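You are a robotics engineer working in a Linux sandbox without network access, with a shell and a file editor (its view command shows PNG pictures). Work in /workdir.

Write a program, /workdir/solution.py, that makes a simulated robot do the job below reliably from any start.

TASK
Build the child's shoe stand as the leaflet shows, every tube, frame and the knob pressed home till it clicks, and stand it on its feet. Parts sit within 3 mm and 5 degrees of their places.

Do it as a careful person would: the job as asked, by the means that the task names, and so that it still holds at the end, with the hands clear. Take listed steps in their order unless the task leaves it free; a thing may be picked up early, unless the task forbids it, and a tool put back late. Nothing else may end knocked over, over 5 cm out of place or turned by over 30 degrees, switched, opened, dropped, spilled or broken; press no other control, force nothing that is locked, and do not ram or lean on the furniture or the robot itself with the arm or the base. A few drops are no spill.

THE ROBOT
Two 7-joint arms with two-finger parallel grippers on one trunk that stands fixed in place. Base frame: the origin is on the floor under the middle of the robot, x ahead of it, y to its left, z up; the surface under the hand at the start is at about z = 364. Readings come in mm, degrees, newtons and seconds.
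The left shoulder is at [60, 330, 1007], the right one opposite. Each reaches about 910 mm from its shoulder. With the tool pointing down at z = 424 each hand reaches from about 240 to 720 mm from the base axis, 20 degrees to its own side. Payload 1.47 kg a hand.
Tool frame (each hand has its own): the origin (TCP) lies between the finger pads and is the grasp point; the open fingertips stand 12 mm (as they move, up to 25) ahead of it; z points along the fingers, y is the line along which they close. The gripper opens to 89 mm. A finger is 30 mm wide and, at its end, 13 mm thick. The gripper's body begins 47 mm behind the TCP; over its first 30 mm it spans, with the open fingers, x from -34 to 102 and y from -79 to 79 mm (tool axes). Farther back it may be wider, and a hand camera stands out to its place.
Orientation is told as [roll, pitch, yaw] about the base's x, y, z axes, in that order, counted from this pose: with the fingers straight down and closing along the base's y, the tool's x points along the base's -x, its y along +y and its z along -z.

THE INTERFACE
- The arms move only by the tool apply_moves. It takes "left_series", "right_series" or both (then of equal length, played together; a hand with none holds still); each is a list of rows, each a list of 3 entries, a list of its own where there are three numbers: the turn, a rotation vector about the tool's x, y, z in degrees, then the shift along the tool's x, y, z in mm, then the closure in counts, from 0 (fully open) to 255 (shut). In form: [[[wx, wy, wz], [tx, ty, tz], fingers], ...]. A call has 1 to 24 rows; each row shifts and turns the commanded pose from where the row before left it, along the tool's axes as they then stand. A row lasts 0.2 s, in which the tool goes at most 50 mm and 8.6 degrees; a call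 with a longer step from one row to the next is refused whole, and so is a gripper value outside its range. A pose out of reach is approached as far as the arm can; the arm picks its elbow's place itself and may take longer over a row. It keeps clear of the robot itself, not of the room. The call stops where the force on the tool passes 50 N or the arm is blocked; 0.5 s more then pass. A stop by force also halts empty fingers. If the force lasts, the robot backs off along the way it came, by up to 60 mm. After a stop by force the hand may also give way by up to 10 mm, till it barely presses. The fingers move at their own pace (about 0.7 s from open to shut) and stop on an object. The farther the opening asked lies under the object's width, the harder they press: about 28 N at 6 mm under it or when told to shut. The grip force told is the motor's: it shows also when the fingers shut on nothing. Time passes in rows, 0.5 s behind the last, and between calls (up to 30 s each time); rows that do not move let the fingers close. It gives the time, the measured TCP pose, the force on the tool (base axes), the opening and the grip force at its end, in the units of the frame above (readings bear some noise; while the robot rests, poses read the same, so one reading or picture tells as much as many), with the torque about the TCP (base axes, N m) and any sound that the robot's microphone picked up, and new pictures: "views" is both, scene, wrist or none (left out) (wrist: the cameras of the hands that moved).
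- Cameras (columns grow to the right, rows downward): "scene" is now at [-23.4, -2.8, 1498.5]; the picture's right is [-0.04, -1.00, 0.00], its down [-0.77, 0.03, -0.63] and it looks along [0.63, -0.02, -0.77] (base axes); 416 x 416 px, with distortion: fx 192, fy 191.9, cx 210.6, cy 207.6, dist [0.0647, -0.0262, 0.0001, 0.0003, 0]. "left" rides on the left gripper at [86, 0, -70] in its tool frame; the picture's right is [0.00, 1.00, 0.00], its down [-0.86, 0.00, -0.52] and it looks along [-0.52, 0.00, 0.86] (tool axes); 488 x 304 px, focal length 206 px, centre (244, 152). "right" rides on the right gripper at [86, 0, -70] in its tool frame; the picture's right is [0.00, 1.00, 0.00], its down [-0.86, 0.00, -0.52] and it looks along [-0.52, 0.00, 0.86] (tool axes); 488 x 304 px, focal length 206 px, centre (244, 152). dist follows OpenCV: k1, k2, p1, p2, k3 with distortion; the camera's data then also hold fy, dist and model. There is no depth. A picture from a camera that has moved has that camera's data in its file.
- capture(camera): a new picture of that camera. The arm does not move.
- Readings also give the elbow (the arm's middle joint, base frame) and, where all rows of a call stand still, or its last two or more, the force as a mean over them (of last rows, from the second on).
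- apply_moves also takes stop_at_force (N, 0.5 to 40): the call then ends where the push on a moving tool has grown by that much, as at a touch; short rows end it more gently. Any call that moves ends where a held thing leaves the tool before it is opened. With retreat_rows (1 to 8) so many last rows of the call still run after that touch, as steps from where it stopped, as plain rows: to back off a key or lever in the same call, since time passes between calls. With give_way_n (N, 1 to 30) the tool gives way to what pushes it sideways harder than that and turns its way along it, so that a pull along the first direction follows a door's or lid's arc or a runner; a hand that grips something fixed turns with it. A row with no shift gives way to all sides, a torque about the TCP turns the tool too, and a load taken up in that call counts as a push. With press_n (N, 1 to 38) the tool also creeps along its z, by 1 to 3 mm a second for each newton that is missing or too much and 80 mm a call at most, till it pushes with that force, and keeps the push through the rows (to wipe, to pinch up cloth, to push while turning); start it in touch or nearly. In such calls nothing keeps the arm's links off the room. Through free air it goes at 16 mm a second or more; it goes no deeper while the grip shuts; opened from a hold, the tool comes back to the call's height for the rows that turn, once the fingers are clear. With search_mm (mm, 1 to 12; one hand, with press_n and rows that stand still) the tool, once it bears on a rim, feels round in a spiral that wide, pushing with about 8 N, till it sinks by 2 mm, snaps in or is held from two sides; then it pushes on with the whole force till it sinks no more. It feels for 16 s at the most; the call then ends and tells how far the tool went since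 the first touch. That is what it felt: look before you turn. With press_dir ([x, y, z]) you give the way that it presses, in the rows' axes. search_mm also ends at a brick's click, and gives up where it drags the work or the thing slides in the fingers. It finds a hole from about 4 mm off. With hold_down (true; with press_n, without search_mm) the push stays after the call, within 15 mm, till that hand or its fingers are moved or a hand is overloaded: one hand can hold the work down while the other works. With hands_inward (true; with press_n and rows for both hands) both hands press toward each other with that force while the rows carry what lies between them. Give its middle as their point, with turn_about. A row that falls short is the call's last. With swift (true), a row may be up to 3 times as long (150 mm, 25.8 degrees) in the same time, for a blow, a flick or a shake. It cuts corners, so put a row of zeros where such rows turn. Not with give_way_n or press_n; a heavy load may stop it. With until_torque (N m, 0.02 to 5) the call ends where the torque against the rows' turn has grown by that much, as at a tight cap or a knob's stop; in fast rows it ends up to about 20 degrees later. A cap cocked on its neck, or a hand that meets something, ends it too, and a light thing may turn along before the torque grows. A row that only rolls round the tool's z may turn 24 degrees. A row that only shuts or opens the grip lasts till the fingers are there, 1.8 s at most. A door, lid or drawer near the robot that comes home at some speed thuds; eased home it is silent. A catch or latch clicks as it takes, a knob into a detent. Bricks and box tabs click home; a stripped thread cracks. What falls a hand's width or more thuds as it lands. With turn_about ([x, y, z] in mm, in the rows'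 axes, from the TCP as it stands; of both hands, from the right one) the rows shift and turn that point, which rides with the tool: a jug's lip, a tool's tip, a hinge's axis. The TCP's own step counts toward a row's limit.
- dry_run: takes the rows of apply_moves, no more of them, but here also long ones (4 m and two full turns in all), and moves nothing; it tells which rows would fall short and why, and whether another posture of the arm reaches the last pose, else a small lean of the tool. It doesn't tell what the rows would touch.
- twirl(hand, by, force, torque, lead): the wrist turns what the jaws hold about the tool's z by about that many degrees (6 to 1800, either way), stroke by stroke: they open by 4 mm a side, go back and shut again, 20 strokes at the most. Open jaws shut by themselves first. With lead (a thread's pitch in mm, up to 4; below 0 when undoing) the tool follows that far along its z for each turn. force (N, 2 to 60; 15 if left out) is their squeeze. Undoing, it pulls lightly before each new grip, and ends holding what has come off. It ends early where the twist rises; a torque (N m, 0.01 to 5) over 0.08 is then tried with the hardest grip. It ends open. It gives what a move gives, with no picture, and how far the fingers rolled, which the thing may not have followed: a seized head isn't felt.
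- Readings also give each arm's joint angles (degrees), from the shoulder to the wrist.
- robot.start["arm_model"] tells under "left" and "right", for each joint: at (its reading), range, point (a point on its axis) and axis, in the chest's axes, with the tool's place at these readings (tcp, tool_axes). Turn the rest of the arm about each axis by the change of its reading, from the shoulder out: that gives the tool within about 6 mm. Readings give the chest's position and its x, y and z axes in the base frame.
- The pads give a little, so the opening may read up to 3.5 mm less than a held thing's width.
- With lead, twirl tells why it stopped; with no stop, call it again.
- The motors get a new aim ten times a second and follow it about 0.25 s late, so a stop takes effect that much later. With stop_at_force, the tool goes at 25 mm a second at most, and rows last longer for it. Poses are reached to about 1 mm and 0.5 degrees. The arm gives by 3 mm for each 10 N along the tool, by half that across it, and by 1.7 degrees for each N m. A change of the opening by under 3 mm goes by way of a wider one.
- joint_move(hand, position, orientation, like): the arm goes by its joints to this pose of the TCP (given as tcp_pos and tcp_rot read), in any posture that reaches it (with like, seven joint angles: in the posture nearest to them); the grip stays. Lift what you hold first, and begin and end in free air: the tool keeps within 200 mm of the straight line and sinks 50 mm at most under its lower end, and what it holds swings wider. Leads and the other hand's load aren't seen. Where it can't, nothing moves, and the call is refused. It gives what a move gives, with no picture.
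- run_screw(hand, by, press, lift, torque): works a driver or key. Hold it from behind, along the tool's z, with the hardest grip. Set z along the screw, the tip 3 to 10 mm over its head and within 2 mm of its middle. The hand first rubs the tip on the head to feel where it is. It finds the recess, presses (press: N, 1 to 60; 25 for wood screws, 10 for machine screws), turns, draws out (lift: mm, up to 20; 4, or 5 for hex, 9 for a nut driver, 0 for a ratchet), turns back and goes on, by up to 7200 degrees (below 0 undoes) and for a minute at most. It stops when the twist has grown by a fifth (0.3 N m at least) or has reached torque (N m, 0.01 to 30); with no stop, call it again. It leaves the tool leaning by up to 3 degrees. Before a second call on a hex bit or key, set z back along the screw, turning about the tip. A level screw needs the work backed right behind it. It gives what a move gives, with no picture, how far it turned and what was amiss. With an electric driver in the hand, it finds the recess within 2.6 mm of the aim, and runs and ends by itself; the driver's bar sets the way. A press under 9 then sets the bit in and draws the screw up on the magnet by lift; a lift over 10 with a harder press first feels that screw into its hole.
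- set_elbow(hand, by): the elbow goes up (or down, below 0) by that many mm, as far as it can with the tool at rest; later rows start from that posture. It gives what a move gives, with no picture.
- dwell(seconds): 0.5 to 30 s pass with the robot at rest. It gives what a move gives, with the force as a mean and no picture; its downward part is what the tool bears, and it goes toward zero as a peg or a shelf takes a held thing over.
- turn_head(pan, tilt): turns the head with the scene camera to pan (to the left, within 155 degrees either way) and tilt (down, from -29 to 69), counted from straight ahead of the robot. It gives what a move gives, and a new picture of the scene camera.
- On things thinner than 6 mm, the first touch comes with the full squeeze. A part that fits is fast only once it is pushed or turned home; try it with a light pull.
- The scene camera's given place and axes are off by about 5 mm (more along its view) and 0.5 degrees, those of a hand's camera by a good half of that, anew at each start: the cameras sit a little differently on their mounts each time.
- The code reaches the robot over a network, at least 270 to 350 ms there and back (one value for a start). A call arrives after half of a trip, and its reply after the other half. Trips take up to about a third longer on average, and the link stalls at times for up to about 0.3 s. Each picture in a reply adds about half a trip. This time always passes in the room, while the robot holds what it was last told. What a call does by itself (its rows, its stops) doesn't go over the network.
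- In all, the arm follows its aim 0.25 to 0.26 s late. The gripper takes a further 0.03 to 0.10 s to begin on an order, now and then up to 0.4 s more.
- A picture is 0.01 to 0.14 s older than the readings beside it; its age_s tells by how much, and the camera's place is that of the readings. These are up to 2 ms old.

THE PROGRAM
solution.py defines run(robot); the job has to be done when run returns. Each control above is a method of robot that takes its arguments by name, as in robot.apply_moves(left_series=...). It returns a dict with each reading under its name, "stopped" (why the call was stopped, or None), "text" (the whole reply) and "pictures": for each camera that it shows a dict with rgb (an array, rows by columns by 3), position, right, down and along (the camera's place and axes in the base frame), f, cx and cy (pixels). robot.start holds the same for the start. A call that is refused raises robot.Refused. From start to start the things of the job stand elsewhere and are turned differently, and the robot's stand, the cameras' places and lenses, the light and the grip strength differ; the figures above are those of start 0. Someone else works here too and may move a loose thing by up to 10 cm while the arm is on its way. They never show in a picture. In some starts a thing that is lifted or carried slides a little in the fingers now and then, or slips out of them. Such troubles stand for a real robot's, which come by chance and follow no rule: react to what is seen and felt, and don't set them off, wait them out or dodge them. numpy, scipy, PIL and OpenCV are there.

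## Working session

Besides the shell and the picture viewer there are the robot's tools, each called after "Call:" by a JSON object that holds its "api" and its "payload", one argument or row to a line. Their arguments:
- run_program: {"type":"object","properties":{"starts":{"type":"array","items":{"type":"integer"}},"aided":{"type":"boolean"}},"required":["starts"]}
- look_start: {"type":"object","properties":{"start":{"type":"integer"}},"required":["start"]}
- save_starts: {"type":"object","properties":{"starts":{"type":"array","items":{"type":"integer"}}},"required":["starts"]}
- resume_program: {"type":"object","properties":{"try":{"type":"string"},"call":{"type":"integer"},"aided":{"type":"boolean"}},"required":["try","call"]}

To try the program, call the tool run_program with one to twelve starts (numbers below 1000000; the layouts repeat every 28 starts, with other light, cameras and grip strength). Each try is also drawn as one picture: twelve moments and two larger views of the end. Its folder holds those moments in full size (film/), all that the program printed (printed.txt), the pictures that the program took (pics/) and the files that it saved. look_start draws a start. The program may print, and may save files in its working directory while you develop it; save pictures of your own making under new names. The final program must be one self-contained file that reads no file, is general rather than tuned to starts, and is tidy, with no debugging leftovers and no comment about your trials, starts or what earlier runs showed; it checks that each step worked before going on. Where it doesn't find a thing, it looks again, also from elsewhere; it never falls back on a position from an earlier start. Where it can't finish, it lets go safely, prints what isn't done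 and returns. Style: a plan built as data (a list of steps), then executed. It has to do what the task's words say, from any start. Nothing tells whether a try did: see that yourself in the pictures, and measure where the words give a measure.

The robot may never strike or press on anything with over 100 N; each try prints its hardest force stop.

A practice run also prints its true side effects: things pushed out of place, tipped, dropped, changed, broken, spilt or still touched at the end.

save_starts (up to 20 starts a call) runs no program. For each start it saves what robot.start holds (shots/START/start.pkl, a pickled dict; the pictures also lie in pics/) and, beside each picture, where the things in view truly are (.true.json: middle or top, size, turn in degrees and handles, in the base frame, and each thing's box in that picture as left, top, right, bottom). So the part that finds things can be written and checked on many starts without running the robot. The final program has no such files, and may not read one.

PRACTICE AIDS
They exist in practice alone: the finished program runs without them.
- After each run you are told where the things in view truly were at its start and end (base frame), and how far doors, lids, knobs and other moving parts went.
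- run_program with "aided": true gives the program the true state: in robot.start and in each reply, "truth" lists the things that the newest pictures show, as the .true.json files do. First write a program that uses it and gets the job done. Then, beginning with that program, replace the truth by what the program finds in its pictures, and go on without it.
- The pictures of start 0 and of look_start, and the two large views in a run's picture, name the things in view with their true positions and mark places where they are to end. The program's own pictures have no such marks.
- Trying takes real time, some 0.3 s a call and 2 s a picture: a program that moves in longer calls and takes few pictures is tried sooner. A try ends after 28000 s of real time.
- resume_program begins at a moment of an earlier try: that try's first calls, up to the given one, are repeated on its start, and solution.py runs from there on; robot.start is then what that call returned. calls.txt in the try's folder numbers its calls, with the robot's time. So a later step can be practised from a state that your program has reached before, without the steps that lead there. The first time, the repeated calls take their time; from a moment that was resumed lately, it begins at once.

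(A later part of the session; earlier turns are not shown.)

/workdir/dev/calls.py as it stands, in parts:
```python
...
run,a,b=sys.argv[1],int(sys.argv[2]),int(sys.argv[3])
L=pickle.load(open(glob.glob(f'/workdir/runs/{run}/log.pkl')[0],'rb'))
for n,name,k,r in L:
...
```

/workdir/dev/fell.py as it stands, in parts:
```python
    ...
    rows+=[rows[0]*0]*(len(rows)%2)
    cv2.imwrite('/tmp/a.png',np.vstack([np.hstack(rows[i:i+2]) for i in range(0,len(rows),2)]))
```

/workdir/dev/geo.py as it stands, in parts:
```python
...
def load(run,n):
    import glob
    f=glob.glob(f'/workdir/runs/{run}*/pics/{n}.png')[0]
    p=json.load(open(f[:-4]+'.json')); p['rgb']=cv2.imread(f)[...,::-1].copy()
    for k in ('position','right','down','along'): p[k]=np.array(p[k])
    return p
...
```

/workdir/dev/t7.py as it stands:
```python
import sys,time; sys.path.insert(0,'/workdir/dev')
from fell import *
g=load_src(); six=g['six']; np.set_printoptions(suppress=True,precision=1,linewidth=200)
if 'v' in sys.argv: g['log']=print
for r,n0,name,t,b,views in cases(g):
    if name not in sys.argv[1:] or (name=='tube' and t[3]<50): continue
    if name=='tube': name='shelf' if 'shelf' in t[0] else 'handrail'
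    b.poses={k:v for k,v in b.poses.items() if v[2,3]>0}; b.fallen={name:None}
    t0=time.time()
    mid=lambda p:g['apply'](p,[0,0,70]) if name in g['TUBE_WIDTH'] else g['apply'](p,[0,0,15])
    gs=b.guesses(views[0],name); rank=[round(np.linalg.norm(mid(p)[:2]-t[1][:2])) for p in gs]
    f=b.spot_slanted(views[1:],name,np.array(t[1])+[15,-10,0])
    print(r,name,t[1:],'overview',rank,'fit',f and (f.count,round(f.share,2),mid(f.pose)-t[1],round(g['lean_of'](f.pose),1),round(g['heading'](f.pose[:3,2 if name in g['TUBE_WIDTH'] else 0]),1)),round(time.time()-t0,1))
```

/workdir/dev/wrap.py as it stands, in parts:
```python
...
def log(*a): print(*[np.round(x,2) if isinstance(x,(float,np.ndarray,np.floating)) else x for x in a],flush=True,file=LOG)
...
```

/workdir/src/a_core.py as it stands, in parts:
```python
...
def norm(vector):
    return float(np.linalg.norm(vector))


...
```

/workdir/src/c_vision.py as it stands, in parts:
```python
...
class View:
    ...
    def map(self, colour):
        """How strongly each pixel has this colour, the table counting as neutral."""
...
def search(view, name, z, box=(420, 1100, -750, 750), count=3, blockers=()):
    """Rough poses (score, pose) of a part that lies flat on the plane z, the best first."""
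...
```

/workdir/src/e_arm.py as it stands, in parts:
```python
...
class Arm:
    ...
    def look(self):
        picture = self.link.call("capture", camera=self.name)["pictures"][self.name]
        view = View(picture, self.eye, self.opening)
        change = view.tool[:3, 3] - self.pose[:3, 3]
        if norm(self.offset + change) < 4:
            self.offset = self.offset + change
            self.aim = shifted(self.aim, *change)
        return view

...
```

View /workdir/runs/019_start50028/film.png

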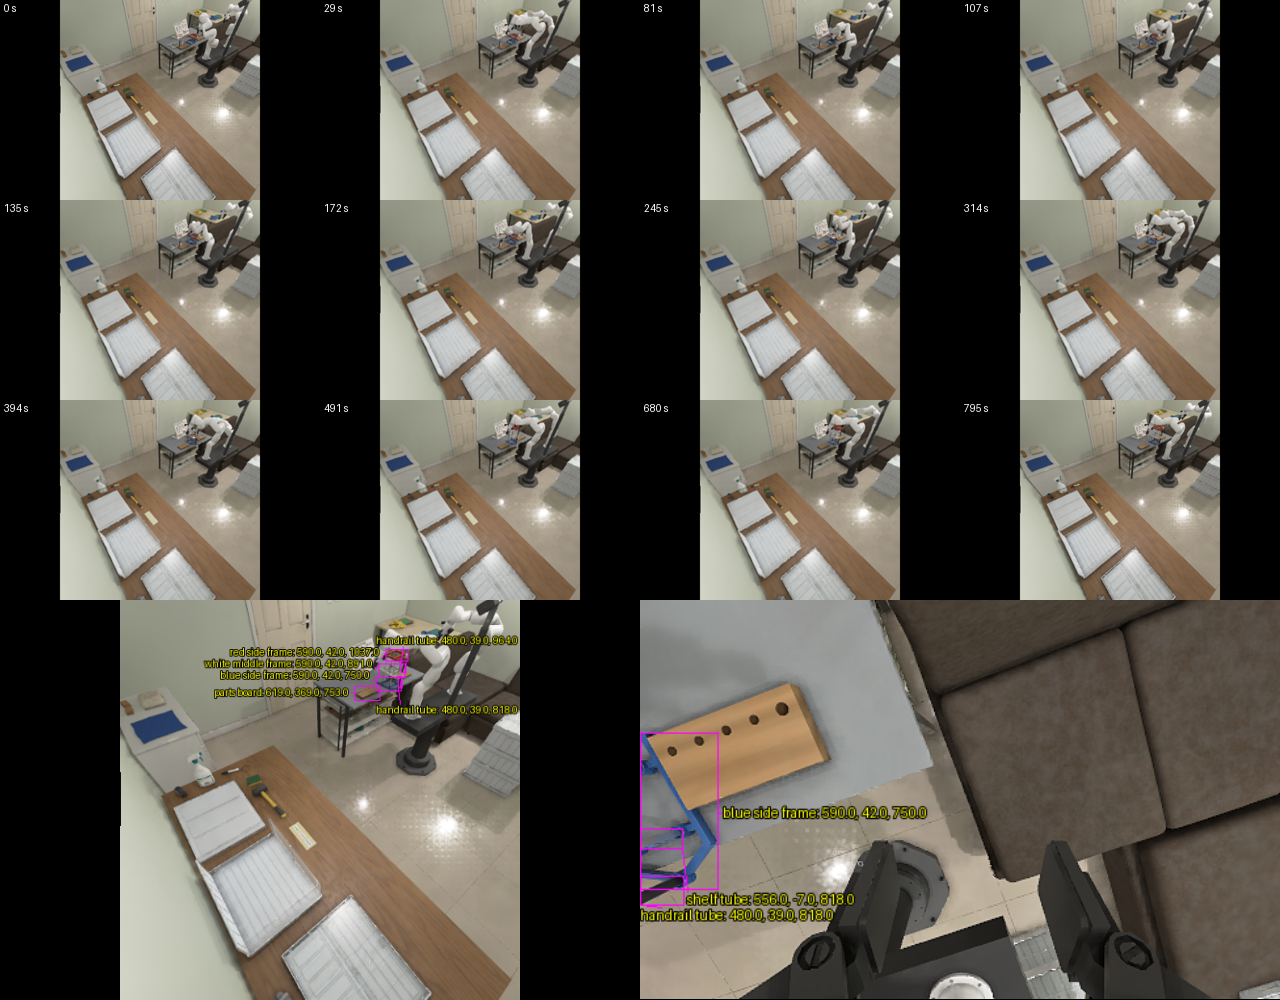

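```bash
cd /workdir && cat > dev/pics.py <<'EOF'
import pickle,sys,cv2,numpy as np
# pics.py run:n,n,n run:n ...
ims=[]
for a in sys.argv[1:]:
    run,ns=a.split(':'); L={n:(name,k,r) for n,name,k,r in pickle.load(open(f'/workdir/runs/{run}/log.pkl','rb'))}
    for n in map(int,ns.split(',')):
        while L[n][0]!='capture': n+=1
        im=cv2.cvtColor(np.asarray(L[n][2]['pictures'][L[n][1]['camera']]['rgb']),cv2.COLOR_RGB2BGR).copy()
        cv2.putText(im,f'{run[-5:]}:{n}',(4,14),0,0.5,(0,255,255),1); ims.append(im)
c=min(3,len(ims)); ims+=[ims[0]*0]*(-len(ims)%c)
cv2.imwrite('/tmp/a.png',np.vstack([np.hstack(ims[i:i+c]) for i in range(0,len(ims),c)]))
EOF
python dev/pics.py 019_start50028:255,263,272 019_start700048:250 019_start1008:95 019_start1012:173; grep -A3 "== 14" runs/019_start700048/log.txt
```

```text
== 14 press the knob on call 235 t 434.9 730
   see knob 30 0.83 [ 0.13 -2.58 -0.  ]
  took knob 27.5 [-0.65 -0.45 -0.74  0.23  0.    0.19]
   see red 469 0.93 [ 0.6  -0.95  0.05]
```

View /tmp/a.png

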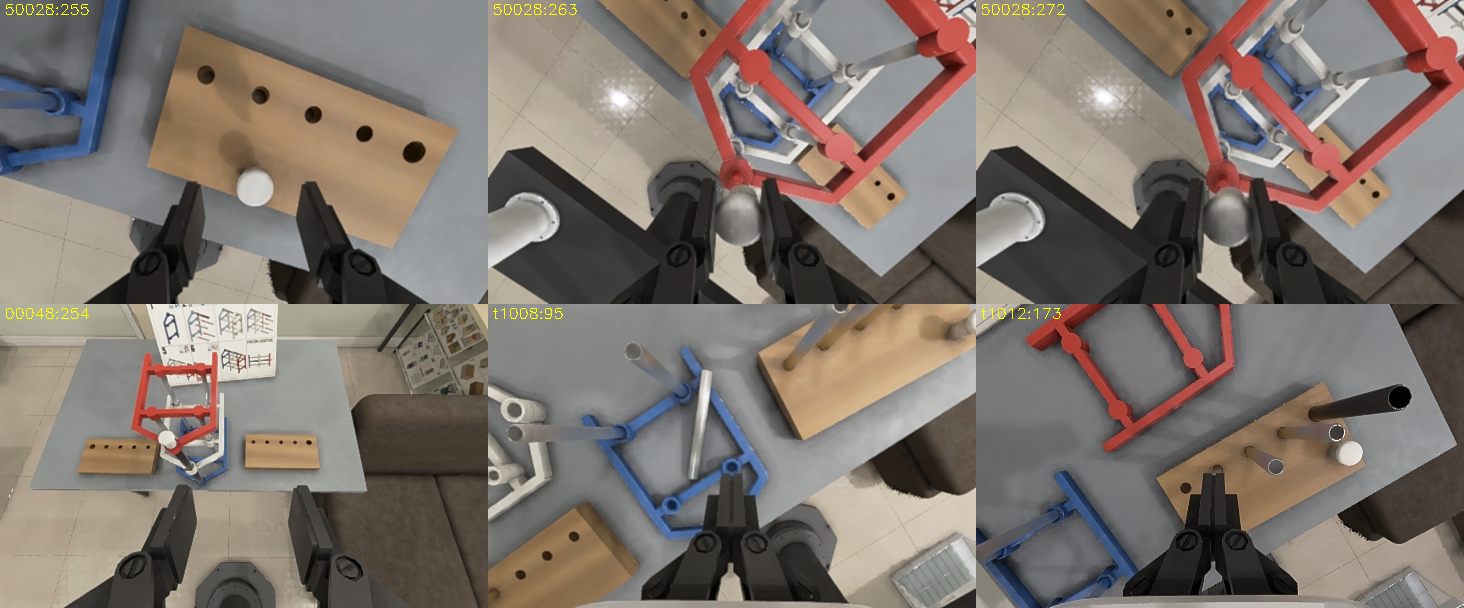

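```bash
cd /workdir && python - <<'EOF'
import pickle,glob,re,cv2,numpy as np
ims=[]
for r in sorted(glob.glob('runs/019_*')):
    t=open(r+'/log.txt').read(); m=re.search(r'== 14 .* call (\d+)',t)
    if not m: continue
    L=pickle.load(open(r+'/log.pkl','rb')); op=None
    for n,name,k,x in L:
        if n<=int(m.group(1)): continue
        if name=='apply_moves':
            h='left' if 'left_series' in k else 'right'; op=x[h+'_opening']; cl=k[h+'_series'][-1][2]; rot=x[h+'_tcp_rot']
        if name=='capture' and op and cl==255:
            im=np.asarray(x['pictures'][k['camera']]['rgb'])[150:280,184:304,::-1]
            im=cv2.resize(im,None,fx=3,fy=3,interpolation=cv2.INTER_CUBIC); cv2.putText(im,f'{r[-5:]} {op} {rot[1]}',(4,20),0,0.7,(0,255,255),2); ims.append(im); break
    print(r[-6:],[l for l in t[m.end():].split('\n') if 'press' in l or 'took' in l][:2])
ims+=[ims[0]*0]*(-len(ims)%5)
cv2.imwrite('/tmp/a.png',np.vstack([np.hstack(ims[i:i+5]) for i in range(0,len(ims),5)]))
EOF
```

```text
rt1009 ['  took knob 26.8 [-1.13 -1.15 -1.39  0.04  0.   -0.12]', '  press 10 [0.07 0.3  1.16] [ 0.   0.8 -0.3] 26.8 1']
rt1010 ['  took knob 27.2 [ 0.1  -0.65 -0.18 -0.07  0.2   0.19]', '  press 10 [0.4  0.71 0.05] [-0.2  1.1  0.9] 27.2 1']
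rt1011 ['  took knob 27.8 [ 0.28  0.51 -1.28 -0.4  -0.2  -0.01]', '  press 10 [ 0.43 -0.25  2.09] [-0.5 -0.3  0.7] 27.8 1']
rt1013 ['  took knob 26.8 [-0.32 -0.33 -0.09  0.1   0.1   0.28]', '  press 10 [0.32 0.12 0.04] [-0.6  0.1 -0.4] 26.8 1']
rt1014 ['  took knob 26.9 [-1.85 -0.01 -1.72  0.32  0.   -0.07]', '  press 10 [-0.86 -0.01  0.11] [-0.6 -0.8  0.2] 26.9 1']
rt1016 ['  took knob 27.1 [-0.89 -0.97 -1.16 -0.24  0.    0.12]', '  press 10 [1.21 1.07 0.53] [-0.5  0.   0.5] 27.1 1']
rt1017 ['  took knob 26.5 [-0.85  0.64 -0.58  0.02  0.   -0.06]', '  press 10 [-0.04 -0.11 -0.79] [-0.5 -0.2  0.9] 26.5 1']
t50028 ['  took knob 27.9 [-0.86  0.71 -1.88 -0.36  0.   -0.12]', '  press 10 [ 0.35 -0.69 12.25] [0.2 0.  1.5] 26.8 0']
700048 ['  took knob 27.5 [-0.65 -0.45 -0.74  0.23  0.    0.19]', '  press 10 [-0.35 -0.62  0.67] [ 0.  -0.5  0.5] 27.5 1']
```

View /tmp/a.png

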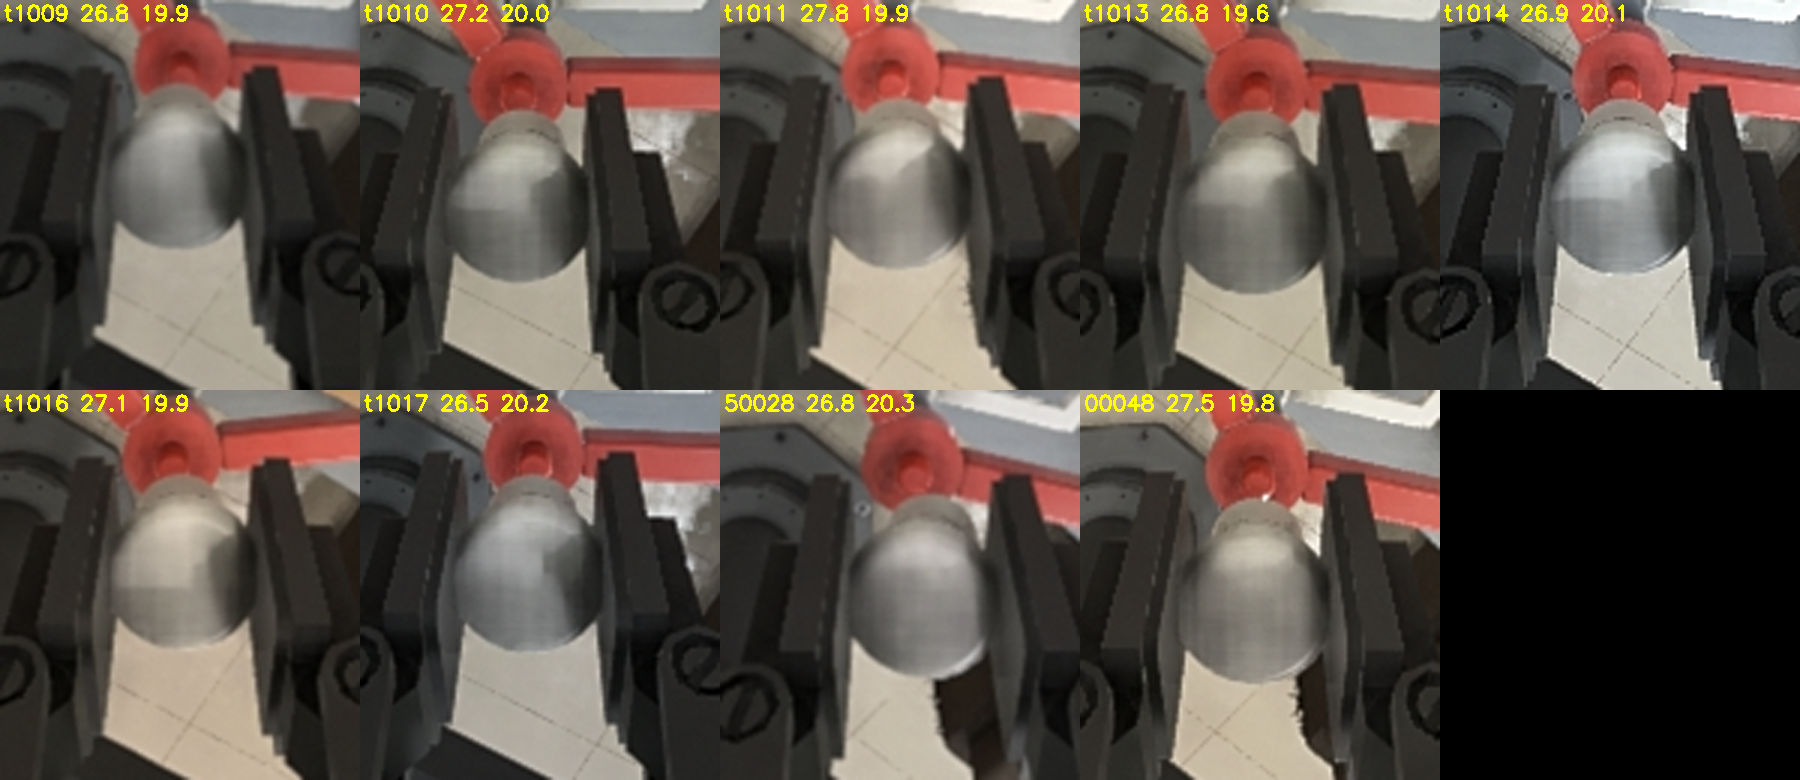

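```bash
cd /workdir && cat runs/*/log.txt | grep -o "heard: .*" | sort | uniq -c | sort -rn | head; python - <<'EOF'
import glob,re,numpy as np
P=[];H=[]
for r in sorted(glob.glob('/workdir/runs/01[0-9]_*')):
    try: lines=open(r+'/log.txt').read().split('\n')
    except: continue
    step=''
    for l in lines:
        if l.startswith('=='): step=l
        m=re.match(r'\s+(press \d+|search) \[(.*?)\] \[(.*?)\] (\S+)( \d)?',l)
        if m and 'tube' in step:
            v=np.array(m.group(2).split(),float); P.append(v)
            if abs(v[2])>2.6 or m.group(1)!='press 10' or m.group(5)!=' 1': print(r[-14:],step[:40],l[:70])
        m=re.match(r'\s+in hand \[(.*?)\]',l)
        if m:
            v=np.array(m.group(1).split(),float)
            if np.linalg.norm(v[:3])>3.5 or np.linalg.norm(v[3:])>3: H.append((r[-14:],step[:30],l[:80]))
print(len(P),np.mean(P,0),np.std(P,0))
for h in H: print(*h)
EOF
```

```text
    471 heard: snap']
     18 heard: thud']
      8 heard: thud, thud']
      4 heard: thud, thud, thud']
      2 heard: snap
      1 heard: thud, thud, thud, thud']
s/011_start205 == 9 press the other lower shelf tube in   press 10 [ 0.35 -0.21  2.64] [-0.2 -0.6  0.5] 12.7 1
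s/011_start205 == 12 press a handrail tube into the whi   press 10 [0.71 0.52 4.74] [-0.6 -0.2  0.2] 18.1 1
s/011_start213 == 2 press a lower shelf tube into the b   press 10 [ 1.7  -0.33 11.77] [-0.5  1.3 -0.4] 13.0 0
s/011_start213 == 2 press a lower shelf tube into the b   search [ 2.    6.17 10.67] [-2.7 -1.2  8.5] 0 nts allow a turn about
s/011_start213 == 2 press a lower shelf tube into the b   press 10 [ 1.83 -1.83 12.1 ] [0.4 0.3 1.2] 12.8 0
s/011_start213 == 2 press a lower shelf tube into the b   search [ 2.33  3.97 11.5 ] [-1.9 -1.4  9.4] 0 nts allow a turn about
s/011_start213 == 2 press a lower shelf tube into the b   press 10 [-0.03  0.16 11.97] [0.4 0.4 0.4] 12.8 0
s/011_start213 == 2 press a lower shelf tube into the b   search [ 5.07  0.06 10.07] [0.1 2.  7.6] 0 nts allow a turn about th
s/012_start297 == 10 press an upper shelf tube into the   press 10 [0.34 0.23 5.95] [ 0.8 -0.7  0. ] 12.9 1
s/018_start419 == 6 press a handrail tube into the blue   press 10 [0.22 0.52 3.37] [ 0.  -0.4  0.5] 18.0 1
/019_start1012 == 4 press an upper shelf tube into the    press 10 [ 0.64 -1.    3.05] [ 0.4 -0.7  1.1] 12.7 1
384 [ 0.34661458 -0.15963542  0.59914062] [0.77850718 0.87135274 1.56569658]
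s/011_start204 == 7 press the white frame on    in hand [ 0.34  4.26  0.7   4.73 -0.02  2.92] 249 0.64 11.9
s/011_start204 == 7 press the white frame on    in hand [-0.21 -2.44  3.44 -4.02 -5.01 -3.63] 287 0.73 11.9
s/011_start205 == 13 press the red frame on c   in hand [-57.91  -1.74  37.13  -2.23  -0.31  -0.16] 227 0.7 0.0
s/011_start205 == 13 press the red frame on c   in hand [-2.16  0.51  4.55  0.96 -0.33  0.89] 352 0.93 11.7
s/011_start211 == 13 press the red frame on c   in hand [-1.27 -0.1   4.19  0.99 -0.08  1.24] 391 0.95 12.2
s/011_start216 == 7 press the white frame on    in hand [-1.78 -0.76  5.27 -2.01  0.28 -0.36] 477 0.86 12.1
s/011_start216 == 13 press the red frame on c   in hand [-1.06 -0.94  3.29 -1.22 -0.35 -0.21] 315 0.76 12.0
s/011_start216 == 13 press the red frame on c   in hand [-4.22  0.75  1.75  0.75  0.51  0.51] 366 0.88 12.0
s/011_start216 == 13 press the red frame on c   in hand [  4.51  -0.43   2.13  -0.47 -11.5   -0.42] 348 0.89 12.0
s/011_start216 == 13 press the red frame on c   in hand [ 1.78  0.76  0.13  0.1  -6.17 -0.31] 328 0.87 12.0
s/011_start223 == 13 press the red frame on c   in hand [-1.39  0.02  4.17  1.02 -0.23  0.66] 365 0.96 11.9
s/012_start282 == 15 stand it on its feet cal   in hand [-0.84 -1.23  2.17  3.58 -3.93  2.49] 268 0.61 17.5
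s/012_start282 == 15 stand it on its feet cal   in hand [-0.84 -0.08  0.94  0.38  3.9   0.13] 264 0.61 17.5
s/012_start283 == 15 stand it on its feet cal   in hand [-3.03 -2.68  3.64  1.39 -0.31  0.81] 276 0.66 17.4
s/012_start284 == 15 stand it on its feet cal   in hand [-0.89  0.86  1.76  3.05 -3.97  1.57] 276 0.66 17.6
s/012_start284 == 15 stand it on its feet cal   in hand [-0.93 -0.01  0.95  0.28  4.07  0.26] 281 0.67 17.6
s/012_start289 == 15 stand it on its feet cal   in hand [-1.32 -1.77  2.64  4.42  0.23  2.17] 273 0.67 17.5
s/012_start289 == 15 stand it on its feet cal   in hand [-1.51  0.21  1.31  0.37  5.92  0.26] 201 0.82 17.5
s/012_start289 == 15 stand it on its feet cal   in hand [-0.71  0.05  0.65  0.53  3.22  0.27] 176 0.79 17.2
s/012_start294 == 7 press the white frame on    in hand [-2.97 -1.82  1.97 -0.63 -0.7  -0.13] 448 0.81 12.1
s/012_start307 == 15 stand it on its feet cal   in hand [-0.02 -0.07  1.12  2.31 -3.98  1.6 ] 275 0.65 17.8
/019_start1008 == 7 press the white frame on    in hand [-2.31 -0.61  5.51 -1.12 -0.19 -0.39] 503 0.89 12.0
/019_start1014 == 7 press the white frame on    in hand [-2.2  -0.94  4.91 -2.   -0.06 -0.87] 491 0.91 11.8
/019_start1015 == 13 press the red frame on c   in hand [-2.41  0.41  3.13  0.35  3.07  0.17] 365 0.98 12.2
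/019_start1017 == 13 press the red frame on c   in hand [-3.73 -0.89  3.53 -0.03 -0.51 -0.06] 507 0.9 11.8
019_start50028 == 7 press the white frame on    in hand [-1.63 -0.76  5.25 -1.53  0.06 -0.03] 456 0.82 12.1
```

```bash
cd /workdir && python dev/t7.py tube v 2>&1 | cut -c1-200
```

```text
     slanted 188 0.749003984063745 [ 695.1 -148.7  786.2 -150.5   70.9  176.6]
     slanted 160 0.6060606060606061 [ 684.4 -141.   787.4 -172.3   78.3  153.2]
     slanted 38 0.09844559585492228 [ 755.  -227.9  906.7 -127.9   83.1  122.4]
     slanted 69 0.24731182795698925 [ 636.  -134.8  903.7   87.8  -29.6    5.7]
     slanted 144 0.5106382978723404 [ 663.7 -126.6  792.4  172.2   80.4  136.8]
     slanted 146 0.5159010600706714 [ 663.3 -126.1  789.9  135.3   79.4   99.8]
     slanted 60 0.4225352112676056 [ 572.2 -313.2  919.5 -165.9   89.1 -167. ]
     slanted 61 0.18654434250764526 [ 594.9  -78.9  906.5 -137.    79.2 -174.1]
400 shelf ([750.0, -185.0, 761.0], 63.0, 102) overview [255, 301, 366, 377, 349, 356, 225, 232, 323] fit (188, 0.75, array([ 0.5, -1.6,  5.3]), 106.5, -34.4) 2.4
     slanted 222 0.7872340425531915 [ 600.5 -160.6  747.   -89.6   84.8  131.2]
     slanted 51 0.2562814070351759 [ 646.8 -300.9  951.   151.6   58.3   -2.3]
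     slanted 175 0.5952380952380952 [ 581.1 -176.6  747.2   89.7   86.1  -49.1]
     slanted 64 0.20711974110032363 [ 581.2 -292.9  731.5   23.3   53.8  -92.3]
     slanted 135 0.3698630136986301 [ 440.8 -155.2  902.8   89.8   50.1    0.1]
     slanted 234 0.8297872340425532 [ 600.5 -160.5  747.1   90.1   77.2  -49.2]
     slanted 60 0.13729977116704806 [ 593.9 -183.2  907.7  -84.3   65.1  160.9]
     slanted 160 0.5947955390334573 [ 628.9 -136.6  750.3  104.4   82.7  -35.3]
401 shelf ([546.0, -206.0, 746.0], 131.0, 90) overview [402, 337, 357, 280, 26, 422, 18, 466, 196] fit (234, 0.83, array([ 1.4, -0.2,  1.1]), 90.0, -139.3) 1.9
     slanted 194 0.8471615720524017 [ 834.5  -36.8  745.4    2.2   80.7 -109.7]
     slanted 162 0.6864406779661016 [ 828.9  -50.4  747.     1.4   80.4 -110.5]
     slanted 60 0.26666666666666666 [ 793.6 -131.1  767.7 -178.2   72.1   81.7]
     slanted 29 0.08146067415730338 [ 881.4 -179.5  927.4   81.1   77.2  -64.8]
     slanted 142 0.5892116182572614 [ 821.5  -69.5  751.     1.6   80.5 -110.7]
     slanted 192 0.8384279475982532 [ 834.5  -36.8  745.4    2.5   80.7 -109.4]
     slanted 16 0.07239819004524888 [ 928.8 -164.6  907.4  -29.2   83.6 -124.9]
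     slanted 55 0.15406162464985995 [783.4  14.9 876.5  63.6  52.6 -41.8]
402 shelf ([807.0, -102.0, 757.0], 20.0, 99) overview [227, 460, 466, 450, 478, 322, 403, 313, 322] fit (194, 0.85, array([ 1.6,  1.2, -0.3]), 80.7, -112.0) 2.1
     slanted 156 0.6933333333333334 [630.7 -39.7 757.  -10.4  79.7 -93.6]
     slanted 155 0.6919642857142857 [630.8 -39.6 757.1   7.2  79.7 -75.7]
     slanted 53 0.24537037037037038 [ 644.7 -141.8  777.9  149.8   79.6   64.6]
     slanted 78 0.3291139240506329 [518.8 -91.5 738.  117.1  85.3  26.6]
     slanted 116 0.4233576642335766 [ 633.6  -80.5  771.   -85.6   85.2 -165.6]
     slanted 154 0.6844444444444444 [630.7 -39.6 757.   -9.1  79.7 -92.3]
     slanted 18 0.225 [ 763.1 -183.3  915.4  134.5   82.    53.1]
     slanted 50 0.3816793893129771 [ 516.4 -166.7  902.6    2.6   88.5  -87.4]
403 shelf ([638.0, -109.0, 766.0], 177.0, 99) overview [40, 21, 420, 55, 314, 405, 358, 372, 680] fit (156, 0.69, array([1.1, 1. , 3.4]), 79.8, -83.1) 2.1
     slanted 210 0.7446808510638298 [502.  165.7 746.5  99.8  87.6  94.7]
     slanted 213 0.7634408602150538 [ 502.1  165.8  746.4  -98.8   86.8 -103.8]
     slanted 78 0.2736842105263158 [ 408.   190.2  777.  -166.6   74.7 -179. ]
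     slanted 68 0.2463768115942029 [ 437.5  206.1  814.1 -169.3   56.6  169. ]
     slanted 145 0.49828178694158076 [596.5 157.4 746.1  99.9  85.  -85.2]
     slanted 87 0.28903654485049834 [ 447.3  167.2  766.8 -117.6   62.  -118.2]
     slanted 60 0.22813688212927757 [557.4 165.4 741.1  42.3  87.3  11.2]
     slanted 43 0.1447811447811448 [547.5 169.3 738.5  50.2  59.4  15.3]
404 shelf ([571.0, 161.0, 746.0], -94.0, 90) overview [33, 18, 454, 519, 68, 692, 390, 675, 382] fit (213, 0.76, array([ 0.8, -1.3, -0.2]), 90.5, -5.0) 2.0
```

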